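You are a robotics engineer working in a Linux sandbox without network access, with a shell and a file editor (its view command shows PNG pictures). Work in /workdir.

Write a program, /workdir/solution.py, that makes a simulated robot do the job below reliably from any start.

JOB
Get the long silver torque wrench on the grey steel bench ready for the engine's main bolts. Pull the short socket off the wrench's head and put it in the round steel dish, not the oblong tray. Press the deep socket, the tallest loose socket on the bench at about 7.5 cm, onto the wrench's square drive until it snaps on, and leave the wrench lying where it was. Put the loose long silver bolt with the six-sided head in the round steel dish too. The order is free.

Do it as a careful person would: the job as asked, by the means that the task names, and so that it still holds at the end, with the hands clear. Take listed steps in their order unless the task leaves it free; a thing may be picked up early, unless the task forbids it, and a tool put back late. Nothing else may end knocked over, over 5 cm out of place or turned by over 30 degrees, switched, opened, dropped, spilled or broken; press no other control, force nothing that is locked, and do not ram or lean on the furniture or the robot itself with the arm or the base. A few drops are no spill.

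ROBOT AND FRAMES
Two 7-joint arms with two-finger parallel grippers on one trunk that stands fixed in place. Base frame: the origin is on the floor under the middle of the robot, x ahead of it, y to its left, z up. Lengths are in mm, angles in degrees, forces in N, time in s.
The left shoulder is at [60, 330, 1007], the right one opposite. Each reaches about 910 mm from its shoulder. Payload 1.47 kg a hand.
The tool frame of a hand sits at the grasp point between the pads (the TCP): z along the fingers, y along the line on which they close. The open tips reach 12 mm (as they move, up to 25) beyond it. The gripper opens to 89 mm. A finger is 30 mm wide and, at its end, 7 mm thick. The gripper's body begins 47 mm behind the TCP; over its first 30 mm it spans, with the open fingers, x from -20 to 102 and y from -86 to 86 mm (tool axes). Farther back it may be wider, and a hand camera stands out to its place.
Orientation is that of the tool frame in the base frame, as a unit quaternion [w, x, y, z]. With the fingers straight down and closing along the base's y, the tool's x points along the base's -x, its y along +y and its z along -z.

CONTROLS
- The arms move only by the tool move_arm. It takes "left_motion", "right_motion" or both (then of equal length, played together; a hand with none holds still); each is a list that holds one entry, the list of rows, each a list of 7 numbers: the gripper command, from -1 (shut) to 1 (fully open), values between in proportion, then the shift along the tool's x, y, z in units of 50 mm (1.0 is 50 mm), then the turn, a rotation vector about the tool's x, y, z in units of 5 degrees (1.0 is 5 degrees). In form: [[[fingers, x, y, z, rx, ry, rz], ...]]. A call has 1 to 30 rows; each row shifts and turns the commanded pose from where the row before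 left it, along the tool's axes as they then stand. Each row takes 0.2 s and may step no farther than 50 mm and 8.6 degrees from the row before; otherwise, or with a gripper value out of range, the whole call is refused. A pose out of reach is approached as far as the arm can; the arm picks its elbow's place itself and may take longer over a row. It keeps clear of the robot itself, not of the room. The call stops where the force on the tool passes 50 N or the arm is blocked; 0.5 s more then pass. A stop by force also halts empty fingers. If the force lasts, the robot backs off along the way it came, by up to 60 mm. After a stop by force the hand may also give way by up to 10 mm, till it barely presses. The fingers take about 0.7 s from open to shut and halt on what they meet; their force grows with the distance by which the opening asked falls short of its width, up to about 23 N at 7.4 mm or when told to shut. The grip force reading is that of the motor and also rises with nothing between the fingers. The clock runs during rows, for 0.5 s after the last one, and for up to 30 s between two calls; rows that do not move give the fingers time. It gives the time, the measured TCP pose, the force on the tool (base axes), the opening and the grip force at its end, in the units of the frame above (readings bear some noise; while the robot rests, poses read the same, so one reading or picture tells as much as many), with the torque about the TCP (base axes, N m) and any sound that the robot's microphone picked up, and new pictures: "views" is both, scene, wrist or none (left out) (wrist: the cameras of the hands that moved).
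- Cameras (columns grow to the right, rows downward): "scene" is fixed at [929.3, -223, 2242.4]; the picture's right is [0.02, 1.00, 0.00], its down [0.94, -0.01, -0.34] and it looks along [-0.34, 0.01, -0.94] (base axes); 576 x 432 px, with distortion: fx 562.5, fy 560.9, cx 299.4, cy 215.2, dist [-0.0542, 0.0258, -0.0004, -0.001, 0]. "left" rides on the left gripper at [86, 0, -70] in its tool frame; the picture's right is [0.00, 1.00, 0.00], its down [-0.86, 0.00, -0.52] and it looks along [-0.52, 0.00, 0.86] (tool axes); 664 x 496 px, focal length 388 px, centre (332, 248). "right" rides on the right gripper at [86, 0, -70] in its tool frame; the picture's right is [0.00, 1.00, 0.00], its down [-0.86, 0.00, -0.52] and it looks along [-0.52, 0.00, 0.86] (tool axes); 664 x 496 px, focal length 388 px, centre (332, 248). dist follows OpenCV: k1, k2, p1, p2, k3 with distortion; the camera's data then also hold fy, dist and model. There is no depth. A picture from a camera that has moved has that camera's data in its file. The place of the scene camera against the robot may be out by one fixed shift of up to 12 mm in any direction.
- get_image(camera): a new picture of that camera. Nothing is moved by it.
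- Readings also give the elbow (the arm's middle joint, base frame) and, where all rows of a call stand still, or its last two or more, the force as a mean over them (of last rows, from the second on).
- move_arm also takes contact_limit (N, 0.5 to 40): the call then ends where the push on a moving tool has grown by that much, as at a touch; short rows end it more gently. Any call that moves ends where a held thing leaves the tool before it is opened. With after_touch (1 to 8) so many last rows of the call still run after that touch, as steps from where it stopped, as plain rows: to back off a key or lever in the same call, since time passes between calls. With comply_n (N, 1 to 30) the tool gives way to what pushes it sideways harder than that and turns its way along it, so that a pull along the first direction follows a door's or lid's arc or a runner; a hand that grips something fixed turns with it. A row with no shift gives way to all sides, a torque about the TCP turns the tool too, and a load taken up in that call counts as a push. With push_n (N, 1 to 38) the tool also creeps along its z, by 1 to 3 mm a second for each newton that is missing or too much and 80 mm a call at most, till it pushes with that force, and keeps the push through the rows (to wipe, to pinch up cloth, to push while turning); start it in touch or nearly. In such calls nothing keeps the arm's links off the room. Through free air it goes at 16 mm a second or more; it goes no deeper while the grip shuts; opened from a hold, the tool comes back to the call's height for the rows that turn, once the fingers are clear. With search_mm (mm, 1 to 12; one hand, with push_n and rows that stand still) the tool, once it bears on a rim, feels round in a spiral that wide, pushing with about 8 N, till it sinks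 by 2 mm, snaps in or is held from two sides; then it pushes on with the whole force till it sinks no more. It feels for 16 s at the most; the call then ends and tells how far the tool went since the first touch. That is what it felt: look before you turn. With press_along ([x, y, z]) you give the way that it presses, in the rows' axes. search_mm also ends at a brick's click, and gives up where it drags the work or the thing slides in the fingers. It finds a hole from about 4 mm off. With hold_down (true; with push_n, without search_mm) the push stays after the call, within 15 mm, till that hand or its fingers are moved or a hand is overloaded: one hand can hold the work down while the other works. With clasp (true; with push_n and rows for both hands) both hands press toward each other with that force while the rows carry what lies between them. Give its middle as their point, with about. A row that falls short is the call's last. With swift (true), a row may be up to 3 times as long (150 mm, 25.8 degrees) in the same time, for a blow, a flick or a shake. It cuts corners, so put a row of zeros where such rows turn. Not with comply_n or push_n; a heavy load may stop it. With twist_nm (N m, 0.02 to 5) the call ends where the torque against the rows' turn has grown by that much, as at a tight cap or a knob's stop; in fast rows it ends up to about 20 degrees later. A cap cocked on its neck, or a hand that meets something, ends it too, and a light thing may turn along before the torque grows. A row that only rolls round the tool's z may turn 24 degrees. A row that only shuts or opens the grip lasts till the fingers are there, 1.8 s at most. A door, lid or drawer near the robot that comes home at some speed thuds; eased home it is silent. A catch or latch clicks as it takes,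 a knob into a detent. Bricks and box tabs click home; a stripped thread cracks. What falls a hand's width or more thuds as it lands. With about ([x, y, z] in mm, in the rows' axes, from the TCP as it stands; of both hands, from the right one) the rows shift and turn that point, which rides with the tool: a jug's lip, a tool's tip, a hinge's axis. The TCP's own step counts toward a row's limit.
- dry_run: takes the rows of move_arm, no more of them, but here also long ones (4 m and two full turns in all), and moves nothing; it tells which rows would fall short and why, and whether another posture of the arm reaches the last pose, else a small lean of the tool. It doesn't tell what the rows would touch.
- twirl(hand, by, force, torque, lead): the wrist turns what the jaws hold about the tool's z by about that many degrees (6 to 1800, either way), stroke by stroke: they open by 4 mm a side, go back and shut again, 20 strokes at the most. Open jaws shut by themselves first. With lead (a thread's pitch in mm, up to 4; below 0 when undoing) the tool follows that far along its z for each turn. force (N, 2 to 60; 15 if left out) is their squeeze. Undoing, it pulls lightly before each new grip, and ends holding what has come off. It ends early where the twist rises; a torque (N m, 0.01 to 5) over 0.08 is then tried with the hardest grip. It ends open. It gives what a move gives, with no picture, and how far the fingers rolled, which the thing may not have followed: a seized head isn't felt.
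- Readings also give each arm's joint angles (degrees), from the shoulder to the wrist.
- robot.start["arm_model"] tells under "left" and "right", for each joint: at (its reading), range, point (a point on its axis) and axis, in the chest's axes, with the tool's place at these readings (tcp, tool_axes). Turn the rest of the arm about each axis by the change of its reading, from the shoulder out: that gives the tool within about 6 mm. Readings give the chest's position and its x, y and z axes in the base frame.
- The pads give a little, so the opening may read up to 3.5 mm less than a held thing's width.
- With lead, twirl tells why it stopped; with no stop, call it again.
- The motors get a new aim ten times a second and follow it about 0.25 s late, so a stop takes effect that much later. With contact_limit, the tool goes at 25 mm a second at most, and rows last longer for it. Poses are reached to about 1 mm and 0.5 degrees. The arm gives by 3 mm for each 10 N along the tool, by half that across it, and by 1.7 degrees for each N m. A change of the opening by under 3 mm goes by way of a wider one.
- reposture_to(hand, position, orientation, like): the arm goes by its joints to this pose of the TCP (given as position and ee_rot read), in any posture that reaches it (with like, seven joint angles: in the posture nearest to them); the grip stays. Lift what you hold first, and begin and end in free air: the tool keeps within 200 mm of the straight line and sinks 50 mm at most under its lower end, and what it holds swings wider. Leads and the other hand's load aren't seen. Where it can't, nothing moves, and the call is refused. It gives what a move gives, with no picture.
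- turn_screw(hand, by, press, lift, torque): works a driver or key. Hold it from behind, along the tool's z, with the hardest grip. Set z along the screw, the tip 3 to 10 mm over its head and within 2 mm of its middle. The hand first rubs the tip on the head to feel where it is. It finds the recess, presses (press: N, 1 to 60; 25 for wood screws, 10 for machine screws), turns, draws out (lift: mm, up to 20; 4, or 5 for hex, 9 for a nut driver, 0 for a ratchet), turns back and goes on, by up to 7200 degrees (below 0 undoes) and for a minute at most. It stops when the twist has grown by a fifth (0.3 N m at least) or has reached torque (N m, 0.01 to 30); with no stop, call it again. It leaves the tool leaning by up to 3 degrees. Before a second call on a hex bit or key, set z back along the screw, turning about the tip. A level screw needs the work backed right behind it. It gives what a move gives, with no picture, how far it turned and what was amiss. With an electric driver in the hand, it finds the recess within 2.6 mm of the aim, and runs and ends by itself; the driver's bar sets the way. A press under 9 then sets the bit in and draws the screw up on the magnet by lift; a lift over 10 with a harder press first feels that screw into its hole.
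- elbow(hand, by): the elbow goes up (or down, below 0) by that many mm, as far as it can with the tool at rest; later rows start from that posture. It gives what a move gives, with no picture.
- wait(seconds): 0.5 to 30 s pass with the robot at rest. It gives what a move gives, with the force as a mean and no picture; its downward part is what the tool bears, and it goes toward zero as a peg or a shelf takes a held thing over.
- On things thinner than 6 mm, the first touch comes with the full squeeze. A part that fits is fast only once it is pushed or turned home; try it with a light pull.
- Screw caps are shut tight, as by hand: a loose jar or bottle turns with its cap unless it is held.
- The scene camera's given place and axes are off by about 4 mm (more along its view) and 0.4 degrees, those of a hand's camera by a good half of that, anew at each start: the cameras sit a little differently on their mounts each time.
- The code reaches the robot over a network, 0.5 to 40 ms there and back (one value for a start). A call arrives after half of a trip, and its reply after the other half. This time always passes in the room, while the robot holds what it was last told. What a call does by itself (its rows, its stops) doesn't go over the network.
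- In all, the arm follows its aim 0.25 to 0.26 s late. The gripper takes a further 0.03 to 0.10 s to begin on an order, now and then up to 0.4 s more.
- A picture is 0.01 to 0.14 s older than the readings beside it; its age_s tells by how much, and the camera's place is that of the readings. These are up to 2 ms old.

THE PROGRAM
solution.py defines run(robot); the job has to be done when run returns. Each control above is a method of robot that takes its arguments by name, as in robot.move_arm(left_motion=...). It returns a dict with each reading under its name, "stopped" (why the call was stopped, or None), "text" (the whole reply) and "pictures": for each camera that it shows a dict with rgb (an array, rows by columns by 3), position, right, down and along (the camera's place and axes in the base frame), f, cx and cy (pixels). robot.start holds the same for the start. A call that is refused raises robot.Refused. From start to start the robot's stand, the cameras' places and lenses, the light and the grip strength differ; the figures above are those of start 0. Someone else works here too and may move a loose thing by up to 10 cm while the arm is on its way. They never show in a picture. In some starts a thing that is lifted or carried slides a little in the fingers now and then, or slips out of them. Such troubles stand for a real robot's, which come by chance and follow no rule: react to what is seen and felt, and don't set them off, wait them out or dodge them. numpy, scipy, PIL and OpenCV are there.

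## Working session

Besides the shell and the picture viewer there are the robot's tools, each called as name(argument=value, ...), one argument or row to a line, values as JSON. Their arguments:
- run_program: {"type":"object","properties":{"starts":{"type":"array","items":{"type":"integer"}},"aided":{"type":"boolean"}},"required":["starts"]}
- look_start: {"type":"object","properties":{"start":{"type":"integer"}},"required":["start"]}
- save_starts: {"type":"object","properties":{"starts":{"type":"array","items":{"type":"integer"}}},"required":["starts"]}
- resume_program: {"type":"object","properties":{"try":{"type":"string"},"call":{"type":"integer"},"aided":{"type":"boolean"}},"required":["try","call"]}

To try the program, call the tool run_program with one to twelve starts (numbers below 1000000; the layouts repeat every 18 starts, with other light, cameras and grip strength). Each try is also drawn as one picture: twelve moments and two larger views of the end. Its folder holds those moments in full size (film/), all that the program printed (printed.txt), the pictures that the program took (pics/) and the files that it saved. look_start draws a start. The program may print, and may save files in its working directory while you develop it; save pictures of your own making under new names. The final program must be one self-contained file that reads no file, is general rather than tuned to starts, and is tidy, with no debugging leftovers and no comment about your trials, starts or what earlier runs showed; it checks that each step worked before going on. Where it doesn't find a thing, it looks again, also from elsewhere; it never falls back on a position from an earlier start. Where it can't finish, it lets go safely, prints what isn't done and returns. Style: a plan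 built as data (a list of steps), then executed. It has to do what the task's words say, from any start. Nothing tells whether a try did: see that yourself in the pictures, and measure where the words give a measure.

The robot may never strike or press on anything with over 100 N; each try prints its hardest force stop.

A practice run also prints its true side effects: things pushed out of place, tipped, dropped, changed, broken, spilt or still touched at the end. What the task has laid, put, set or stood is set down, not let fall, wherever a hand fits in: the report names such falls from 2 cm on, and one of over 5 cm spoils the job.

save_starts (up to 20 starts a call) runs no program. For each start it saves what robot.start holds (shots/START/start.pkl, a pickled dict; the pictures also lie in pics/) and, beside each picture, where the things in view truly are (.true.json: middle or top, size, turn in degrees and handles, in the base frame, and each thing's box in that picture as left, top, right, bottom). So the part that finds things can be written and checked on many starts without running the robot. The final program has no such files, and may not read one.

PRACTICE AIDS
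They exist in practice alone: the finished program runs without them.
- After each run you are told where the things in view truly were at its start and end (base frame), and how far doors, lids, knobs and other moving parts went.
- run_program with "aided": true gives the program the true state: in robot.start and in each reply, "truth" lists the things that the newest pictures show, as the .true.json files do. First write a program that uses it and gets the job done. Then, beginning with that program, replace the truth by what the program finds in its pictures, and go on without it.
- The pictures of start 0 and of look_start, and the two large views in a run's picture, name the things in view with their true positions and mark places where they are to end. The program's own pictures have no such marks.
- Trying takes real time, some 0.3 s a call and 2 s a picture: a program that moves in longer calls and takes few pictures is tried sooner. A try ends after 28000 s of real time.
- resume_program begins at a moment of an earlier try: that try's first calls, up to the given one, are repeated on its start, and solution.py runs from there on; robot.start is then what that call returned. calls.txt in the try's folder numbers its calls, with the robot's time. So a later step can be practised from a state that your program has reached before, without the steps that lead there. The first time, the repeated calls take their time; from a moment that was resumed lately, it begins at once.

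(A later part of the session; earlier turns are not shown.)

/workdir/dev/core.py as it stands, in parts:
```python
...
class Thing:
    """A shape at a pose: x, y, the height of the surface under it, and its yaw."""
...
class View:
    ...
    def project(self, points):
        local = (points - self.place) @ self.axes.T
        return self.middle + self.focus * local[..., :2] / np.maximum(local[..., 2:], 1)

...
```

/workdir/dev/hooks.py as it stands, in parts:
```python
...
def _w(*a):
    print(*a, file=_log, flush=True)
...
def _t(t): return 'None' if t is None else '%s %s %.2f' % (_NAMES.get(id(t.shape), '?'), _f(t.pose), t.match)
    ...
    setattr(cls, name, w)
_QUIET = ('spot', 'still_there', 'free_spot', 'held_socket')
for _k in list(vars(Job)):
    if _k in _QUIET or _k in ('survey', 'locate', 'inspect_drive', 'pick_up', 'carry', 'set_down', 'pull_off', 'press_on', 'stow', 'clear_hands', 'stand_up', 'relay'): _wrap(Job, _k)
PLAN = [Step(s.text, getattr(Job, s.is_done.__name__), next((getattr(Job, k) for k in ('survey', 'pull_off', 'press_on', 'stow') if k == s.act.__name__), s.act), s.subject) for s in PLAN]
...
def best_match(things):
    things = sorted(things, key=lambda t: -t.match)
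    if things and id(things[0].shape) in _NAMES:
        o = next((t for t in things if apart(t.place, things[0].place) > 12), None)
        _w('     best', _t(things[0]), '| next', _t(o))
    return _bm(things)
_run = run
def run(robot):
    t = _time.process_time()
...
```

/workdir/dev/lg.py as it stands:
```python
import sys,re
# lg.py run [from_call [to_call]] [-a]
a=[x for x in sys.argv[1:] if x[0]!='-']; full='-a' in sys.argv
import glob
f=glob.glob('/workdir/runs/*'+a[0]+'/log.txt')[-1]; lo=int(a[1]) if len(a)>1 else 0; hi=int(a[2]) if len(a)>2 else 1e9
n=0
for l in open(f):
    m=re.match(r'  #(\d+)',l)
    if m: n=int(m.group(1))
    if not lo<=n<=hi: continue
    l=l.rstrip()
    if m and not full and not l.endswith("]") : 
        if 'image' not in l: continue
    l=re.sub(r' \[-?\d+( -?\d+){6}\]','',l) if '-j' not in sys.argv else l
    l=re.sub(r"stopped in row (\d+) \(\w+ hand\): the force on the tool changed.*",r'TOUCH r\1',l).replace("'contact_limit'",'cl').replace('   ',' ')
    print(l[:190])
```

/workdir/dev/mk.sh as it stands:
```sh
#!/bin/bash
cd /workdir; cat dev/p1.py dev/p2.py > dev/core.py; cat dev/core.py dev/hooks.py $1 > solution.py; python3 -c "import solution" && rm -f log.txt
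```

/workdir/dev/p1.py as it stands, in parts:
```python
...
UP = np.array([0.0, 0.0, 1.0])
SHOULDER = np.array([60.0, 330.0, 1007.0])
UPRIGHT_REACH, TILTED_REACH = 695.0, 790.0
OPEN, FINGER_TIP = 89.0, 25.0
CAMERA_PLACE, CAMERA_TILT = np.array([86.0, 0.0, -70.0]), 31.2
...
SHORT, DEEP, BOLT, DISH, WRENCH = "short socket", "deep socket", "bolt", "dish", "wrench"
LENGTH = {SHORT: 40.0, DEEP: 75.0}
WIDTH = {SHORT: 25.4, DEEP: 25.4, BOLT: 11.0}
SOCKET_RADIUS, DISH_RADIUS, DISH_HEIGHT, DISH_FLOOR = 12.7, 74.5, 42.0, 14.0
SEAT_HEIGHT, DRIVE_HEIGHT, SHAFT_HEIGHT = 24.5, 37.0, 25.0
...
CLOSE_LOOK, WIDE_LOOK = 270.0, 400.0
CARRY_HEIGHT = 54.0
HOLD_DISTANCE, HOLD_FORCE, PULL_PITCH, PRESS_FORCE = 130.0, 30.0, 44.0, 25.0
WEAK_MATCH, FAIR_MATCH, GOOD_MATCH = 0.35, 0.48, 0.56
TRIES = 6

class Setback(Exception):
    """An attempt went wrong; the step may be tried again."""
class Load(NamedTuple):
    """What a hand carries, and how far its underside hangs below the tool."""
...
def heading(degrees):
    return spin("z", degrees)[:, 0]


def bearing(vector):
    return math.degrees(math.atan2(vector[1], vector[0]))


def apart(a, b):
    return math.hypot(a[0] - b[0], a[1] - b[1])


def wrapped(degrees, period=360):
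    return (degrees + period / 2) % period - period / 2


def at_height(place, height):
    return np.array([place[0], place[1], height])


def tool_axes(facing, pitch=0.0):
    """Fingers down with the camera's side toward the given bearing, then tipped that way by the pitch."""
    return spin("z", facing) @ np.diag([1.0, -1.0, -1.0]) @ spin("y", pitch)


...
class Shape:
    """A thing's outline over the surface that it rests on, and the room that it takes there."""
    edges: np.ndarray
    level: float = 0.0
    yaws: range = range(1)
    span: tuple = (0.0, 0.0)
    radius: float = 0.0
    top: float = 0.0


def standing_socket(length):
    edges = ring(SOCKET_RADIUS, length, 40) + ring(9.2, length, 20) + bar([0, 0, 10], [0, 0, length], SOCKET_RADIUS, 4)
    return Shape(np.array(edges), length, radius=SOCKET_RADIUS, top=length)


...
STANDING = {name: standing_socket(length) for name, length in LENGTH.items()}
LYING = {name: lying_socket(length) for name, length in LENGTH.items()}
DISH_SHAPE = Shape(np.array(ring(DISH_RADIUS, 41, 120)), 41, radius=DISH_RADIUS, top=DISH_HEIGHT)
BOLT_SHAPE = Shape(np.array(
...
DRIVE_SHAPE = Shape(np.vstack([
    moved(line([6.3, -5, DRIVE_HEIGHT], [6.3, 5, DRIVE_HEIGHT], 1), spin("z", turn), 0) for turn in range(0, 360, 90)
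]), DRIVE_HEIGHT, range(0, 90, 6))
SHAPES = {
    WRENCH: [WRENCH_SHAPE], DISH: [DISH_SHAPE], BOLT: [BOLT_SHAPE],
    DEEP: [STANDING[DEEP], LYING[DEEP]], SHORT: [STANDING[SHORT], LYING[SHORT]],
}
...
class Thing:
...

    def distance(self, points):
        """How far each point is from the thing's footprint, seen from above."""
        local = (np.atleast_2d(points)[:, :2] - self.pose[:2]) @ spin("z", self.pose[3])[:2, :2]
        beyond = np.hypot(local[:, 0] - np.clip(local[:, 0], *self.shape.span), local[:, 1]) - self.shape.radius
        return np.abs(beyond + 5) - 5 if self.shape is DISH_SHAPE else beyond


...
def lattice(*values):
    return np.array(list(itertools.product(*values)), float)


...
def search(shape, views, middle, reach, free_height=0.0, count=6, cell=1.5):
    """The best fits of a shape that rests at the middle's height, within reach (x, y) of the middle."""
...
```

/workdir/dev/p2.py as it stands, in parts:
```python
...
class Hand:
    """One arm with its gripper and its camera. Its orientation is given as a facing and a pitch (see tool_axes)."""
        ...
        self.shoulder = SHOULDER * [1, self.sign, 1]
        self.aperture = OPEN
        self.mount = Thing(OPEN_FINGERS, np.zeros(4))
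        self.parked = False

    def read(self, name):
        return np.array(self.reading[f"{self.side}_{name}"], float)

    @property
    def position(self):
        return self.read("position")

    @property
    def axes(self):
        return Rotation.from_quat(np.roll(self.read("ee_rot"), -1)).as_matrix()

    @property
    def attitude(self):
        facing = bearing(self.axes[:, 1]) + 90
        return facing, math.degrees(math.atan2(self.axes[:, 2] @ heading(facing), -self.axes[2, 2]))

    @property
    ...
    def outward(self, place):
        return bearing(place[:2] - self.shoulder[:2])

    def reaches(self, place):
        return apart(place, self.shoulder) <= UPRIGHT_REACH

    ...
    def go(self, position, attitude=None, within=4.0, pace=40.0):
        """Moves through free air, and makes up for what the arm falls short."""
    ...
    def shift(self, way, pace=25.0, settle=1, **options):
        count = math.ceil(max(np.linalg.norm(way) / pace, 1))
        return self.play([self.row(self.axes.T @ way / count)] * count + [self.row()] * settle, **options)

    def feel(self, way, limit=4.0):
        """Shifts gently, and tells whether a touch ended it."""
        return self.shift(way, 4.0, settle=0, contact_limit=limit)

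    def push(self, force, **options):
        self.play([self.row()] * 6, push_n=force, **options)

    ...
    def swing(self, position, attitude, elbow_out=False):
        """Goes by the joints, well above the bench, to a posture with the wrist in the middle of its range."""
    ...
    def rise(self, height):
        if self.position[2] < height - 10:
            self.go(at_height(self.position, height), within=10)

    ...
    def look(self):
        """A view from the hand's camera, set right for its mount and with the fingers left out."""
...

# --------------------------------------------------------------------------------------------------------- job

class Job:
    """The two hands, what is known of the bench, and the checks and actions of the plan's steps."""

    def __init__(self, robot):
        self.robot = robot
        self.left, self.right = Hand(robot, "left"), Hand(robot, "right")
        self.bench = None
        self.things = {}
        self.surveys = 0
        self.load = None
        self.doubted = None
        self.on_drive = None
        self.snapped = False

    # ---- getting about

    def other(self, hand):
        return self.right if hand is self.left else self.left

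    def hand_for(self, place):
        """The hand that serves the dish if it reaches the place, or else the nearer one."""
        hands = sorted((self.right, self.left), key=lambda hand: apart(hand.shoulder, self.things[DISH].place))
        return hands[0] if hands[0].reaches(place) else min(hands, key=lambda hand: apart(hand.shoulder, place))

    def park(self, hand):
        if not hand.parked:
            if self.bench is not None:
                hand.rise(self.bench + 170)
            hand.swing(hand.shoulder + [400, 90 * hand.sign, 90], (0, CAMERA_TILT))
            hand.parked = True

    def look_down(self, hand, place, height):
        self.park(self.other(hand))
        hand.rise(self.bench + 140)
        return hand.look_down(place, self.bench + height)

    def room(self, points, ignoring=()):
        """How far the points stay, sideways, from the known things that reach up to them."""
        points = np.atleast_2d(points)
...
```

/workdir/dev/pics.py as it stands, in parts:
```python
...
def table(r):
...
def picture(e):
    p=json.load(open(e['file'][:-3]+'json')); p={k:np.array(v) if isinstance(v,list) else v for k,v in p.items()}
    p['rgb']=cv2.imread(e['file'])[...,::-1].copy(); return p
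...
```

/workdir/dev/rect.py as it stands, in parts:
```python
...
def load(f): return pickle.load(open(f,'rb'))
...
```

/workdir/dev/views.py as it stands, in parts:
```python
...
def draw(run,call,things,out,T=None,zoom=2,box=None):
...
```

```bash
cd /workdir/dev; cp p1.py p1_old.py; cp p2.py p2_old.py; python3 - <<'E'
import pickle,glob
s=pickle.load(open('/workdir/shots/0/start.pkl','rb'))
m=s['arm_model']['right']
js=m['joints'] if 'joints' in m else m
print([j['range'] for j in js] if isinstance(js,list) else m.keys())
E
python3 - <<'E'
s=open('/workdir/dev/p2.py').read()
head=s[:s.index('# --------------------------------------------------------------------------------------------------------- job')]
job='''# --------------------------------------------------------------------------------------------------------- job

class Known(dict):
    """The things that have been found, by name."""

    def __missing__(self, name):
        raise Setback(f"the {name} has not been found")


class Job:
    """The two hands, what is known of the bench, and the checks and actions of the plan's steps."""

    def __init__(self, robot):
        self.troubles = Setback, robot.Refused
        self.left, self.right = self.hands = Hand(robot, "left"), Hand(robot, "right")
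        self.bench = None
        self.things = Known()
        self.sweeps = itertools.cycle((500, 580, 420))
        self.doubted = {}
        self.load = None
        self.on_drive = None
        self.snapped = False
        self.stowed = set()

    # ---- getting about

    def other(self, hand):
        return self.right if hand is self.left else self.left

    def hand_for(self, place):
        """The hand that serves the dish if it reaches the place, or else the nearer one."""
        hand = min(self.hands, key=lambda hand: apart(hand.shoulder, self.things[DISH].place))
        return hand if hand.reaches(place) else min(self.hands, key=lambda hand: apart(hand.shoulder, place))

    def park(self, hand):
        if not hand.parked:
            if self.bench is not None:
                hand.rise(self.bench + 170)
            hand.swing(hand.shoulder + [400, 90 * hand.sign, 90], (0, CAMERA_TILT))
            hand.parked = True

    def make_way_for(self, hand):
        self.park(self.other(hand))
        hand.rise(self.bench + 140)

    def look_down(self, place, height):
        hand = self.hand_for(place)
        self.make_way_for(hand)
        return hand.look_down(place, self.bench + height)

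    def room(self, points, ignoring):
        """How far the points stay, sideways, from the other known things that reach up to them."""
        points = np.atleast_2d(points)
        return min(thing.distance(points)[points[:, 2] < thing.top + 6].min(initial=999)
                   for name, thing in self.things.items() if name != ignoring)

    def roomiest(self, hand, name, position, facings):
        """Of the facings, one that leaves the hand room round the thing and turns the wrist little."""
        fingers = [[x, side * (hand.aperture / 2 + y), z] for x in (-15, 0, 15) for side in (-1, 1)
                   for y, z in ((0, FINGER_TIP), (8, FINGER_TIP), (14, -5), (28, -25))]
        parts = np.vstack([fingers, lattice(np.linspace(-20, 102, 8), np.linspace(-70, 70, 8), [-47])])

        def merit(facing):
            room = self.room(position + parts @ tool_axes(facing).T, name)
            return min(room, 12) - (wrapped(facing - hand.outward(position)) / 55) ** 4
        return max(facings, key=merit)

    def free_spot(self, name):
        """A clear place that both hands reach, between the known things and so surely on the bench."""
        corners = cv2.convexHull(np.array([thing.place[:2] for thing in self.things.values()], np.float32))

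        def merit(place):
            inside = cv2.pointPolygonTest(corners, (float(place[0]), float(place[1])), True)
            overreach = max(apart(place, hand.shoulder) for hand in self.hands) - UPRIGHT_REACH + 15
            return min(self.room(place, name), 130) + min(inside, 25) + 3 * min(inside, 0) - 5 * max(overreach, 0)
        return max(lattice(range(350, 700, 10), range(-150, 151, 10), [self.bench]), key=merit)

    # ---- finding things

    def within_dish(self, place):
        return apart(place, self.things[DISH].place) < DISH_RADIUS

    def possible(self, name, fit):
        """Whether a fit lies within reach, at the height of what is under it, and clear of the other things."""
        if min(apart(fit.place, hand.shoulder) for hand in self.hands) > UPRIGHT_REACH + 25:
            return False
        if name in (WRENCH, DISH):
            return True
        raised = fit.pose[2] > self.bench + DISH_FLOOR - 1
        return raised == self.within_dish(fit.place) and all(
            thing.distance(fit.place) > 0 for other, thing in self.things.items() if other not in (name, DISH))

    def spot(self, name, views, middle, reach, least=FAIR_MATCH, free_height=0.0):
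        """Searches the views for a thing, on the bench and in the dish; None if it is not there."""
        dish = self.things[DISH].place
        areas = [(at_height(middle, self.bench), reach, free_height)]
        if name not in (WRENCH, DISH) and apart(middle, dish) < max(reach) + DISH_RADIUS:
            areas.append((dish + DISH_FLOOR * UP, (60, 60)))
        found = best_match(fit for shape in SHAPES[name] for area in areas for fit in search(shape, views, *area)
                           if self.possible(name, fit))
        return found if found and found.match > least else None

    def sweep(self):
        """Views of the whole bench from well above it, with the middle and the reach of what they show."""
        ahead, views = next(self.sweeps), []
        for hand in (self.right, self.left):
            self.park(self.other(hand))
            self.park(hand)
            hand.aperture = OPEN
            for forward, aside in ((0, 110), (20, -40), (0, -190)):
                camera = hand.shoulder + [ahead + forward, aside * hand.sign, 215]
                hand.go(camera - tool_axes(0, CAMERA_TILT) @ CAMERA_PLACE, (0, CAMERA_TILT), within=10)
                views.append(hand.look())
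        return views, np.array([ahead + 100, 0]), (200, 720)

    def set_bench(self, height):
        for thing in self.things.values():
            thing.pose[2] += height - self.bench
        self.bench = height

    def survey(self):
        """Finds the things; the heights at which they fit best give that of the bench."""
        views, middle, reach = self.sweep()
        dish = best_match(thing for drop in range(80, 400, 20) for thing in
                          search(DISH_SHAPE, views, at_height(middle, SHOULDER[2] - drop), reach, 14, 1, 3))
        if dish is None or dish.match < FAIR_MATCH:
            raise Setback("the dish is not in view")
        self.bench, self.things, heights = dish.pose[2], Known({DISH: dish}), [dish.pose[2]]
        for name, free_height in ((WRENCH, 16), (BOLT, 8), (DEEP, 8)):
            found = self.spot(name, views, middle, reach, free_height=free_height)
            if found:
                heights.append(found.pose[2])
                found.pose[2], self.things[name] = self.bench, found
                self.set_bench(np.mean(heights))

    def all_found(self):
        return all(name in self.things for name in (WRENCH, DEEP, BOLT, DISH))

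    def locate(self, name):
        """Finds a thing anew from close above it, looking round about if it is no longer where it was."""
        last = self.things[name].place
        lookouts = [(last, CLOSE_LOOK)] + [(last + [x, y, 0], WIDE_LOOK)
                                           for x, y in ((-20, 0), (-60, 170), (-60, -170), (110, 0))]
        for place, height in lookouts:
            for _ in range(3):
                view = self.look_down(place, height)
                found = self.spot(name, [view], view.place, (0.55 * height, 0.7 * height),
                                  GOOD_MATCH if height == CLOSE_LOOK else FAIR_MATCH)
                if found is None:
                    break
                if height == CLOSE_LOOK and apart(found.place, place) < 30:
                    self.things[name] = found
                    return view
                place, height = found.place, CLOSE_LOOK
        self.things[name] = self.spot(name, *self.sweep()) or self.things[name]
        raise Setback(f"the {name} is not where it was")

    def confirm(self, name, hand):
        """Checks from just above a thing that it has not moved, unless a closer look has since borne that out."""
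        thing = self.things[name]
        found = refine(thing.shape, thing.pose, [hand.look()], [1, 1, 0, 0.5 if len(thing.shape.yaws) > 1 else 0])
        if found.match < WEAK_MATCH and not (name in self.doubted and apart(self.doubted[name], thing.place) < 3):
            self.doubted[name] = thing.place.copy()
            raise Setback(f"the {name} is not seen under the hand")

    def inspect_drive(self):
        """Looks at the wrench's head from two places and notes which socket, if any, sits on its drive."""
        views = [self.locate(WRENCH)]
        pose = self.things[WRENCH].pose
        views.append(self.look_down(pose[:3] + 55 * heading(pose[3]), CLOSE_LOOK))
        fits = {name: refine(shape, pose + [0, 0, SEAT_HEIGHT + 5, 0], views, [0.7, 0.7, 3, 0])
                for name, shape in STANDING.items()}
        fits[None] = best_match(refine(DRIVE_SHAPE, pose + [0, 0, 0, yaw], views, [0.5, 0.5, 0, 4])
                                for yaw in range(0, 90, 30))
        name = max(fits, key=lambda name: fits[name].match)
        if fits[name].match < WEAK_MATCH:
            raise Setback("the wrench's drive cannot be made out")
        self.on_drive = name
        if name:
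            self.things[name] = fits[name]

    # ---- handling things

    def close_on(self, hand, name, position):
        """Comes down round a thing from just above it, and shuts the fingers on it."""
        if hand.feel(position - hand.position):
            if hand.position[2] > position[2] + 5:
                raise Setback(f"the fingers met something over the {name}")
            hand.shift(3 * UP)
        hand.fingers(0)
        if not -4 < hand.opening - WIDTH[name] < 3:
            hand.fingers(min(max(hand.opening, WIDTH[name]) + 16, OPEN))
            raise Setback(f"the fingers did not close on the {name}")

    def pick_up(self, hand, name, attitude=None):
        """Takes hold of a thing from above, and notes how far its underside hangs below the tool."""
        thing = self.things[name]
        self.make_way_for(hand)
        hand.aperture = WIDTH[name] + 22
        if thing.shape is STANDING.get(name):
            position = thing.place + max(LENGTH[name] - 20, FINGER_TIP + 3) * UP
            facings = hand.outward(position) + np.arange(-90, 91, 15)
        else:
            position = thing.place + (FINGER_TIP + 2) * UP + (6 if name == BOLT else 0) * heading(thing.pose[3])
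            facings = thing.pose[3] + np.array([0, 180])
        attitude = attitude or (self.roomiest(hand, name, position, facings), 0)
        hand.go(at_height(position, max(thing.top, thing.pose[2] + 45) + 40), attitude, within=1.5)
        self.confirm(name, hand)
        self.close_on(hand, name, position)
        self.load = Load(hand, name, hand.position[2] - thing.pose[2])
        self.stowed.discard(name)

    def carry(self, goal, attitude=None):
        """Takes the held thing to the goal, high enough to clear all on the way even if it slides in the fingers."""
        hand, name, hang = self.load
        path = np.linspace(hand.position, at_height(goal, 0), 50)
        tops = [thing.top for other, thing in self.things.items() if other != name and thing.distance(path).min() < 45]
        height = max([self.bench, *tops]) + SLIDE_ROOM + hang
        for place, turned, within, pace in ((hand.position, None, 4, 15), (goal, attitude, 2.5, 20)):
            try:
                hand.go(at_height(place, height), turned, within, pace)
            finally:
                self.things[name].pose[:3] = at_height(hand.position, self.bench)
            if not hand.holding:
                raise Setback(f"the {name} slipped out of the fingers")

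    def set_down(self, floor):
        """Lowers the held thing till it rests on a floor of that height, lets go and draws the hand up."""
        hand, name, hang = self.load
        if not hand.feel((floor + hang - 14 - hand.position[2]) * UP, 3):
            raise Setback(f"there is nothing under the {name}")
        if not hand.holding:
            raise Setback(f"the {name} slipped out of the fingers")
        self.things[name].pose[2] = floor
        self.let_go(hand)

    def put_aside(self):
        self.carry(self.free_spot(self.load.name))
        self.set_down(self.bench)

    def let_go(self, hand):
        self.load = None
        hand.fingers(min(hand.opening + 16, OPEN))
        hand.shift(60 * UP, 12)

    def fetch(self, hand, name):
        """Finds a thing; if this hand does not reach it, the other one first brings it where both get at it."""
        self.locate(name)
        if not hand.reaches(self.things[name].place):
            self.pick_up(self.other(hand), name)
            self.put_aside()
            self.locate(name)

    # ---- the short socket comes off

    def short_is_off(self):
        self.inspect_drive()
        return self.on_drive != SHORT

    def hold_wrench(self, hand, shaft):
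        """Presses the wrench on the bench with the shut fingers; the touch also tells the bench's height."""
        self.make_way_for(hand)
        hand.go(at_height(shaft, self.bench + 115), (self.things[WRENCH].pose[3], 0), within=1.5, pace=30)
        self.confirm(WRENCH, hand)
        hand.fingers(0)
        contact = at_height(shaft, self.bench + SHAFT_HEIGHT + FINGER_TIP)
        if hand.feel(contact + 12 * UP - hand.position):
            raise Setback("the fingers met something over the wrench")
        hand.go(contact + 12 * UP, within=1.5)
        if not hand.feel(-24 * UP):
            raise Setback("the wrench's shaft is not under the hand")
        self.set_bench(self.bench + hand.position[2] - contact[2])
        hand.push(HOLD_FORCE, hold_down=True)

    def pull_off(self):
        """One hand holds the wrench down by its shaft; the other pulls the socket up and stands it on the bench."""
        wrench = self.things[WRENCH]
        shaft = wrench.place + HOLD_DISTANCE * heading(wrench.pose[3])
        holder = self.right if shaft[1] < wrench.place[1] else self.left
        puller = self.other(holder)
        self.hold_wrench(holder, shaft)

        attitude = puller.outward(wrench.place), PULL_PITCH
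        grasp = (SEAT_HEIGHT + 27) * UP - 6 * tool_axes(*attitude)[:, 2]
        puller.aperture = WIDTH[SHORT] + 24
        puller.swing(wrench.place + grasp + 130 * UP - 70 * heading(attitude[0]), attitude, elbow_out=True)
        puller.go(wrench.place + grasp + 60 * UP, attitude)
        socket = best_match(search(STANDING[SHORT], [puller.look()], wrench.place + SEAT_HEIGHT * UP, (15, 15)))
        if socket is None or socket.match < WEAK_MATCH:
            raise Setback("the short socket is not under the hand")
        position = at_height(socket.place, self.bench) + grasp
        puller.go(position + 40 * UP, attitude, within=1.5)
        self.close_on(puller, SHORT, position)
        start = puller.position[2]
        for _ in range(4):
            puller.shift(10 * UP, 2, settle=2)
            if puller.position[2] > start + 15:
                break
        else:
            puller.shift(-35 * UP, 5)
            raise Setback("the short socket does not come off")
        if not puller.holding:
            raise Setback("the fingers slid off the short socket")
        self.load = Load(puller, SHORT, start - self.bench - SEAT_HEIGHT)
        self.put_aside()
        self.park(puller)
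        holder.shift(70 * UP, 8)

    # ---- the deep socket goes on

    def deep_is_on(self):
        self.inspect_drive()
        return self.snapped and self.on_drive == DEEP

    def holds_fast(self, hand):
        """Tries with a light pull whether the held thing is joined to something heavier."""
        for pulled in (3, 6, 9):
            hand.shift(3 * UP, settle=3)
            if hand.read("mean force")[2] < -TUG_FORCE:
                hand.shift(-pulled * UP)
                return True
        return False

    def stand_up(self, hand):
        """Stands the lying deep socket on its drive end, or first turns it round if the wrist needs that."""
        socket, place = self.things[DEEP], self.free_spot(DEEP)
        facing = socket.pose[3] + 180
        if abs(wrapped(facing - hand.outward(socket.place))) > 115:
            self.pick_up(hand, DEEP)
            self.carry(place, (hand.outward(place) + 100, 0))
        else:
            self.pick_up(hand, DEEP, (facing, TIP_PITCH))
            self.load = Load(hand, DEEP, LENGTH[DEEP] / 2)
            self.carry(place, (hand.outward(place), TIP_PITCH))
            hand.go(hand.position + 15 * UP, (hand.outward(place), TIP_PITCH + 90))
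        self.set_down(self.bench)

    def offer_up(self, hand):
        """Brings the standing deep socket down on the drive till it touches."""
        wrench = self.things[WRENCH]
        self.pick_up(hand, DEEP)
        self.carry(wrench.place, (wrench.pose[3] + 90, 0))
        self.confirm(WRENCH, hand)
        above = wrench.place + (DRIVE_HEIGHT + self.load.hang + 8) * UP
        if hand.feel(above - hand.position):
            raise Setback("the deep socket hangs too low in the fingers")
        hand.go(above, within=1)
        hand.feel(-30 * UP)

    def press_on(self):
        hand = self.hand_for(self.things[WRENCH].place)
        if self.on_drive == SHORT:
            raise Setback("the short socket is in the way")
        if self.on_drive == DEEP:
            self.pick_up(hand, DEEP)
        else:
            self.fetch(hand, DEEP)
            if self.things[DEEP].shape is LYING[DEEP]:
                return self.stand_up(hand)
            self.offer_up(hand)
        hand.push(PRESS_FORCE, search_mm=5)
        self.snapped = self.holds_fast(hand)
        if not self.snapped:
            raise Setback("the deep socket did not snap on")
        self.let_go(hand)

    # ---- things go in the dish

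    def in_dish(self, name):
        """Looks into the dish for what has been set down in it."""
        view = self.locate(DISH)
        for other in sorted(self.stowed):
            found = self.spot(other, [view], self.things[DISH].place, (DISH_RADIUS, DISH_RADIUS))
            if found and self.within_dish(found.place):
                self.things[other] = found
            else:
                self.stowed.discard(other)
        return name in self.stowed

    def stow(self, name):
        """Sets a thing down in the dish, the socket toward one side and the bolt across the other."""
        dish = self.things[DISH].place
        hand = self.hand_for(dish)
        self.fetch(hand, name)
        if self.within_dish(self.things[name].place):
            self.stowed.add(name)
        self.pick_up(hand, name)
        others = [self.things[other].place for other in self.stowed]
        away = bearing(dish - others[0]) if others else hand.outward(dish)
        facing = hand.outward(dish) + wrapped(away + (90 if name == BOLT else 0) - hand.outward(dish), 180)
        self.carry(dish + DISH_OFFSET[name] * heading(away), (facing, 0))
        self.confirm(DISH, hand)
        self.set_down(self.bench + DISH_FLOOR)
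        self.stowed.add(name)

    # ---- after a setback, and at the end

    def unload(self):
        if self.load:
            hand = self.load.hand
            hand.fingers(0)
            if hand.holding and not self.holds_fast(hand):
                self.put_aside()

    def withdraw(self, hand):
        if hand.holding:
            hand.feel((self.bench + FINGER_TIP - hand.position[2]) * UP, 3)
            self.let_go(hand)
        self.park(hand)

    def clear_hands(self):
        """Stands a carried thing on a clear place, lets go of all else where it rests, and takes both hands away."""
        for action, *arguments in [(self.unload,)] + [(self.withdraw, hand) for hand in self.hands * 2]:
            try:
                action(*arguments)
            except self.troubles as setback:
                print(f"Setback in clearing the hands: {setback}")
        self.load = None


@dataclass(frozen=True)
class Step:
    text: str
    is_done: Callable
    act: Callable
    subject: tuple = ()


PLAN = [
    Step("find the wrench, the deep socket, the dish and the bolt", Job.all_found, Job.survey),
    Step("pull the short socket off the wrench", Job.short_is_off, Job.pull_off),
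    Step("press the deep socket onto the drive", Job.deep_is_on, Job.press_on),
    Step("put the short socket in the dish", Job.in_dish, Job.stow, (SHORT,)),
    Step("put the bolt in the dish", Job.in_dish, Job.stow, (BOLT,)),
    Step("see that the short socket is still in the dish", Job.in_dish, Job.stow, (SHORT,)),
]


def carry_out(job, step):
    for attempt in range(TRIES + 1):
        try:
            if step.is_done(job, *step.subject):
                return True
            if attempt < TRIES:
                step.act(job, *step.subject)
        except job.troubles as setback:
            print(f"Setback in '{step.text}': {setback}")
            job.clear_hands()
    return False


def run(robot):
    job = Job(robot)
    undone = [step.text for step in PLAN if not carry_out(job, step)]
    job.clear_hands()
    print("Not done: " + "; ".join(undone) if undone else "All done.")
'''
open('/workdir/dev/p2.py','w').write(head+job)
p=open('/workdir/dev/p1.py').read()
p=p.replace('''CARRY_HEIGHT = 54.0
HOLD_DISTANCE, HOLD_FORCE, PULL_PITCH, PRESS_FORCE = 130.0, 30.0, 44.0, 25.0
''','''SLIDE_ROOM = 45.0
HOLD_DISTANCE, PULL_PITCH, TIP_PITCH = 130.0, 44.0, -12.0
HOLD_FORCE, PRESS_FORCE, TUG_FORCE = 30.0, 25.0, 4.0
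DISH_OFFSET = {SHORT: 34.0, BOLT: 16.0}
''').replace("TRIES = 6","TRIES = 8")
p=p.replace('''    def distance(self, points):
''','''    @property
    def top(self):
        return self.pose[2] + self.shape.height

    def distance(self, points):
''').replace("    top: float = 0.0\n","    height: float = 0.0\n").replace("top=length","height=length").replace("top=DISH_HEIGHT","height=DISH_HEIGHT")
open('/workdir/dev/p1.py','w').write(p)
h=open('/workdir/dev/hooks.py').read()
h=h.replace("_QUIET = ('spot', 'still_there', 'free_spot', 'held_socket')","_QUIET = ('spot', 'free_spot', 'holds_fast')")
h=h.replace("'stand_up', 'relay')","'stand_up', 'offer_up', 'confirm', 'in_dish')")
h=h.replace("_run = run\n","""_rf = refine
def refine(shape, pose, views, steps):
    r = _rf(shape, pose, views, steps)
    import sys as _s
    f = _s._getframe(1); c = f.f_code.co_name
    if c in ('confirm', 'inspect_drive') or (c == '<genexpr>' and shape is DRIVE_SHAPE): _w('     fit', c, _t(r))
    return r
_run = run
""")
open('/workdir/dev/hooks.py','w').write(h)
E
cat > x_lay.py <<'E'

# dev: lay the deep socket down first, and take pictures of it
def _lay(job):
    hand = job.right
    job.locate(DEEP); job.pick_up(hand, DEEP)
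    place = np.array([600., 40., job.bench]); o = hand.outward(place)
    job.carry(place, (o, 0))
    hand.go(hand.position + 10 * UP, (o, 76))
    job.load = Load(hand, DEEP, 22)
    job.set_down(job.bench)
    hand.rise(job.bench + 160)
    hand.go(hand.position + [0, 0, 10], (o, 31))
    for d, h in (((40, 25), CLOSE_LOOK), ((0, 90), CLOSE_LOOK), ((-20, 0), WIDE_LOOK)):
        job.look_down(place + [d[0], d[1], 0], h)
    job.things[DEEP].pose[:2] = place[:2] + [35, 25]
_done = []
def _laid(job): return bool(_done)
def _do_lay(job): _done.append(1); _lay(job)
PLAN = [PLAN[0], Step('lay', _laid, _do_lay), Step('stand', lambda job: job.locate(DEEP) is None or job.things[DEEP].shape is STANDING[DEEP], lambda job: job.stand_up(job.right))]
TRIES = 3
E
./mk.sh dev/x_lay.py; echo ok
```

```text
dict_keys(['at', 'range', 'point', 'axis', 'slides', 'tcp', 'tool_axes'])
ok
```

run_program(
  starts=[2],
  aided=true,
)

```text
start 2: the program ran to its end; ended at 141 s after 77 calls; force stops 0; side effects: deep socket tipped; picture: runs/013_start2/film.png
truly, at the start (base frame, mm): torque wrench middle [660.0, -303.0, 818.0], turned -90.0 degrees; spare main bolt middle [569.0, 312.0, 808.0], turned 0.0 degrees; steel parts dish middle [559.0, -365.0, 821.0], turned -90.0 degrees; deep socket middle [570.0, -230.0, 837.0], turned -90.0 degrees; socket middle [660.0, -150.0, 845.0], turned -90.0 degrees; torque setting grip middle [660.0, -541.0, 815.0], turned to 200.0 degrees (shut 0.0, open 300.0)
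truly, at the end (base frame, mm): torque wrench middle [660.0, -303.0, 818.0], turned -90.0 degrees; spare main bolt middle [569.0, 312.0, 808.0], turned 0.0 degrees; steel parts dish middle [559.0, -365.0, 821.0], turned -90.0 degrees; torque setting grip middle [660.0, -541.0, 815.0], turned to 200.0 degrees (shut 0.0, open 300.0); socket middle [660.0, -150.0, 845.0], turned -90.0 degrees
truly, parts that move: torque setting grip turns from 0 (shut) to 300 (open) degrees: 200 at the start, 200 to 200 on the way, 200 at the end; fastener drawer slides from 0 (shut) to 360 (open) mm: 0 at the start, 0 to 0 on the way, 0 at the end; gasket drawer slides from 0 (shut) to 360 (open) mm: 0 at the start, 0 to 0 on the way, 0 at the end
Setback in 'stand': the right hand does not get to [615.  53. 887.]
Setback in clearing the hands: the right hand does not get to [610.  37. 972.]
Setback in clearing the hands: the right hand does not get to [607.  34. 972.]
Setback in 'stand': the right hand does not get to [617.  52. 887.]
Setback in clearing the hands: the right hand does not get to [614.  49. 972.]
Setback in clearing the hands: the right hand does not get to [609.  46. 972.]
Setback in 'stand': the right hand does not get to [617.  52. 887.]
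Setback in clearing the hands: the right hand does not get to [613.  50. 972.]
Setback in clearing the hands: the right hand does not get to [609.  47. 972.]
Not done: stand
```

```bash
cd /workdir; python3 dev/lg.py 013_start2 14 52 -a -j | cut -c1-180; python3 - <<'E'
import pickle
s=pickle.load(open('/workdir/shots/0/start.pkl','rb'))
print(s['arm_model']['right']['range'], s['arm_model']['left']['range'])
E
```

```text
  #14 t21 move l n6  [520.0 144.1 1118.7] F[-0.1 -0.0 0.1] w88.9 g0 [-12 -22 33 122 1 48 22]
  #15 image left
   best dish0 [559.5 -364.6 801.3 0.0] 0.67 | next dish0 [559.2 -377.4 712.2 0.0] 0.52
   best wrench0 [660.5 -149.9 802.3 270.1] 0.62 | next wrench0 [663.5 -459.5 803.8 92.9] 0.37
 = spot wrench wrench0 [660.5 -149.9 802.3 270.1] 0.62
   best bolt0 [568.6 311.6 803.1 270.8] 0.76 | next bolt0 [500.6 -332.1 815.8 69.4] 0.33
 = spot bolt bolt0 [568.6 311.6 803.1 270.8] 0.76
   best deep socket0 [570.5 -229.8 801.5 0.0] 0.72 | next deep socket1 [501.2 -383.0 816.2 294.9] 0.29
 = spot deep socket deep socket0 [570.5 -229.8 801.5 0.0] 0.72
 = bench 802.0416666666666 dish0 [559.5 -364.6 802.0 0.0] 0.67 ? [-1.7 1.0 1.3 0.0] 0.89 ? [-1.8 2.1 -0.3 0.2] 0.91
> locate deep socket
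  #16 t53 repo l n0  [459.8 420.3 1097.1] F[0.5 0.2 0.5] w88.9 g0 [-16 -36 0 139 12 47 -22]
  #17 t55 move r n8  [536.1 -236.2 967.2] F[0.1 0.3 0.1] w89.0 g0 [-8 -14 20 144 12 18 -9]
  #18 image right
   best deep socket0 [570.3 -229.6 802.0 0.0] 0.69 | next deep socket1 [612.6 -408.0 816.0 45.6] 0.34
 = spot deep socket deep socket0 [570.3 -229.6 802.0 0.0] 0.69
> pick_up deep socket
  #19 t58 move r n7  [569.6 -230.6 917.1] F[-0.5 -0.2 -0.2] w46.8 g0 [-10 13 23 110 -6 58 4]
> confirm deep socket
  #20 image right
   fit confirm deep socket0 [572.5 -229.8 802.0 0.0] 0.59
  #21 t62 move r n16 {cl: 4.0} [569.7 -229.8 855.6] F[0.3 -0.7 0.4] w46.8 g0 [-9 18 22 114 -9 49 6]
  #22 t63 move r n1  [569.7 -229.9 855.5] F[0.2 -0.1 -0.1] w24.7 g21 [-9 18 22 114 -9 49 6]
  TRUTH deep socket [570 -230 838 -90 0]
> carry
  #23 t64 move r n5  [568.8 -229.9 901.7] F[-0.0 0.1 -1.3] w24.7 g21 [-10 14 22 112 -6 55 4]
  TRUTH deep socket [569 -230 884 -90 0]
  #24 t68 move r n16  [601.8 40.0 900.2] F[0.0 0.3 -1.0] w24.7 g21 [17 44 28 69 -20 72 10]
  TRUTH deep socket [602 40 882 -67 0]
  #25 t71 move r n13  [601.1 41.7 909.2] F[-0.1 -0.3 -0.5] w24.7 g21 [67 48 -40 124 -5 -60 31]
  TRUTH deep socket [616 52 905 -58 76]
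> set_down
  #26 t76 move r n25 {cl: 3} [601.9 41.2 833.3] F[-0.1 -0.4 -2.1] w24.7 g21 [64 60 -36 118 1 -66 32] ["TOUCH r21
  TRUTH deep socket [617 51 829 -59 76]
  #27 t77 move r n1  [601.9 41.4 833.8] F[0.1 0.1 -0.1] w40.5 g0 [64 60 -36 118 1 -66 32]
  TRUTH deep socket [616 52 813 -53 90]
  #28 t79 move r n6  [602.8 41.0 894.0] F[-0.2 0.0 -0.1] w40.5 g0 [65 50 -38 123 -4 -61 30]
  #29 t80 move r n4  [602.8 42.5 962.2] F[-0.1 0.1 0.4] w40.5 g0 [69 38 -43 126 -10 -54 30]
  #30 t82 move r n9  [601.8 40.9 971.9] F[0.0 -0.1 -0.3] w40.5 g0 [-1 22 38 106 -26 28 18]
  #31 t84 repo r n0  [459.7 -420.5 1097.2] F[-0.8 0.4 -0.3] w40.5 g0 [-17 -36 0 139 12 47 -22]
  #32 t87 move l n12  [606.3 82.6 968.2] F[0.4 -0.3 -0.2] w88.9 g0 [-2 8 27 121 -9 21 6]
  #33 image left
  #34 t89 move l n4  [565.4 141.5 965.9] F[-0.2 0.3 -0.0] w88.9 g0 [-6 -4 26 134 4 18 -3]
  #35 image left
  #36 t90 repo l n0  [459.6 419.9 1097.9] F[0.5 -1.6 0.4] w88.9 g0 [-17 -36 0 140 12 47 -22]
  #37 t93 move r n14  [551.3 18.4 1098.9] F[0.4 0.5 0.2] w88.9 g0 [2 2 34 106 -1 41 1]
  #38 image right
> locate deep socket
  #39 t96 repo r n0  [459.8 -419.2 1096.7] F[0.1 -0.1 0.8] w88.9 g0 [-16 -36 0 140 12 47 -22]
  #40 t98 move l n12  [601.4 79.9 965.7] F[0.0 -0.5 -0.1] w88.9 g0 [-2 8 27 121 -9 21 6]
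  #41 image left
   best deep socket1 [615.3 52.9 802.0 216.7] 0.75 | next deep socket1 [494.2 65.6 802.0 90.9] 0.57
 = spot deep socket deep socket1 [615.3 52.9 802.0 216.7] 0.75
> stand_up
 = free_spot deep socket [590.   -10.   802.04166667]
> pick_up deep socket
  #42 t102 repo l n0  [460.9 419.7 1096.8] F[-0.1 0.3 0.7] w88.9 g0 [-17 -36 0 139 12 47 -22]
  #43 t106 move r n16  [611.6 35.7 892.6] F[-0.5 -0.9 0.4] w47.6 g0 [29 67 20 24 -18 101 2] ['right hand out of reach, approached as far as the arm can: row 14 (row 14: the arm is 
  #44 t106 move r n3  [611.6 35.6 892.7] F[-0.4 -0.1 0.0] w47.6 g0 [29 67 20 24 -18 101 2] ['right hand out of reach, approached as far as the arm can: row 1 (row 1: the arm is str
  #45 t107 move r n3  [610.4 37.3 892.0] F[0.3 -0.2 0.4] w47.6 g0 [29 67 20 24 -18 101 2] ['right hand out of reach, approached as far as the arm can: row 1 (row 1: the arm is stre
! pick_up: the right hand does not get to [615.  53. 887.]
! stand_up: the right hand does not get to [615.  53. 887.]
> clear_hands
  #46 t109 move r n5  [609.2 35.4 900.7] F[0.8 0.1 -0.5] w47.9 g0 [30 66 18 25 -16 101 2] ['right hand out of reach, approached as far as the arm can: row 1 (row 1: the arm is stre
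  #47 t109 move r n4  [608.0 34.8 907.2] F[0.0 0.3 0.7] w47.6 g0 [30 65 18 25 -16 101 2] ['right hand out of reach, approached as far as the arm can: row 1 (row 1: the arm is stret
  #48 t110 move r n4  [606.8 34.2 910.5] F[-0.1 -0.1 0.7] w47.6 g0 [31 63 12 28 -11 100 1] ['right hand out of reach, approached as far as the arm can: row 1 (row 1: the arm is str
  #49 t111 move r n4  [606.3 33.4 922.6] F[0.1 -0.6 0.4] w47.6 g0 [32 64 11 24 -10 102 1] ['right hand out of reach, approached as far as the arm can: row 1 (row 1: the arm is stre
  #50 t112 move r n4  [605.1 32.6 924.8] F[0.1 0.1 -0.5] w47.6 g0 [31 64 11 25 -10 103 1] ['right hand out of reach, approached as far as the arm can: row 1 (row 1: the arm is stre
  #51 t112 move r n4  [604.1 31.9 929.3] F[-0.6 -0.3 0.1] w47.6 g0 [32 62 7 27 -6 102 0] ['right hand out of reach, approached as far as the arm can: row 1 (row 1: the arm is stret
 = bench 802.0416666666666
> locate deep socket
  #52 t113 move r n3  [603.1 32.3 936.1] F[-0.5 -0.7 0.2] w47.6 g0 [32 63 7 24 -6 104 -0] ['right hand out of reach, approached as far as the arm can: row 1 (row 1: the arm is stre
[[-175.0, 175.0], [-116.0, 118.0], [-175.0, 175.0], [-3.0, 181.0], [-175.0, 175.0], [-95.0, 178.0], [-175.0, 175.0]] [[-175.0, 175.0], [-116.0, 118.0], [-175.0, 175.0], [-3.0, 181.0], [-175.0, 175.0], [-95.0, 178.0], [-175.0, 175.0]]
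```

View /workdir/runs/013_start2/film.png

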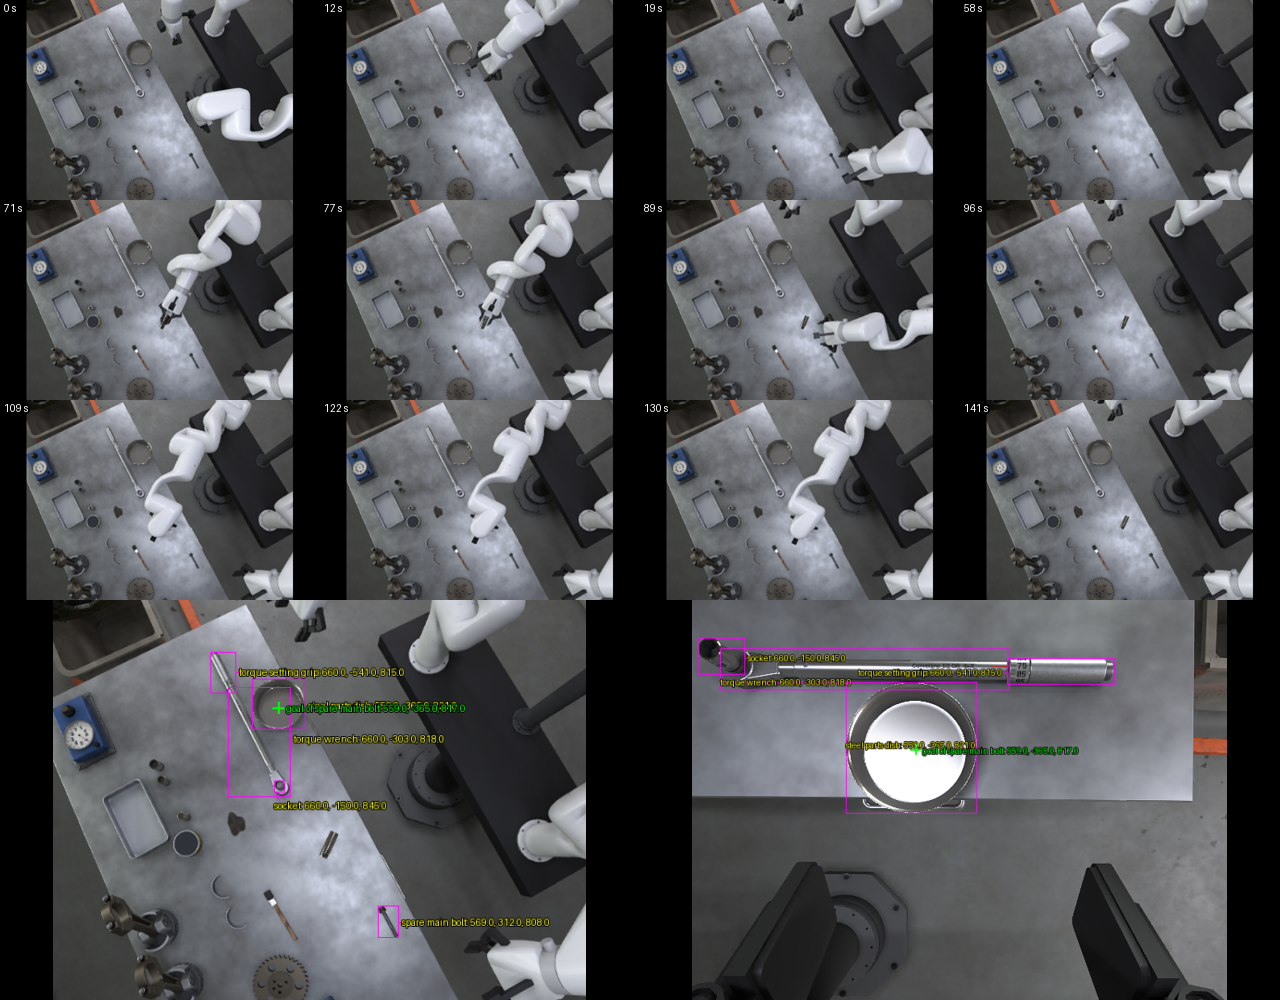

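```bash
cd /workdir/dev; python3 - <<'E'
from views import *
run='013_start2'; T=pics.table(run)
t=Thing(LYING[DEEP],np.array([615.3,52.9,800,36.7]))
ims=[]
for c in (33,35,38,41):
    v=view(run,c,T); im=pics.picture(T[c])['rgb'][...,::-1].copy(); q=v.project(np.array([615.3,52.9,813.]))
    ims.append(cv2.resize(cv2.getRectSubPix(im,(140,140),(float(q[0]),float(q[1]))),None,fx=3,fy=3,interpolation=cv2.INTER_CUBIC))
ims2=[draw(run,c,[t],None,T,3,420) for c in (33,35,38,41)]
cv2.imwrite('/tmp/a.png',np.vstack([np.hstack(ims),np.hstack(ims2)]))
E
```

```text
(no output)
```

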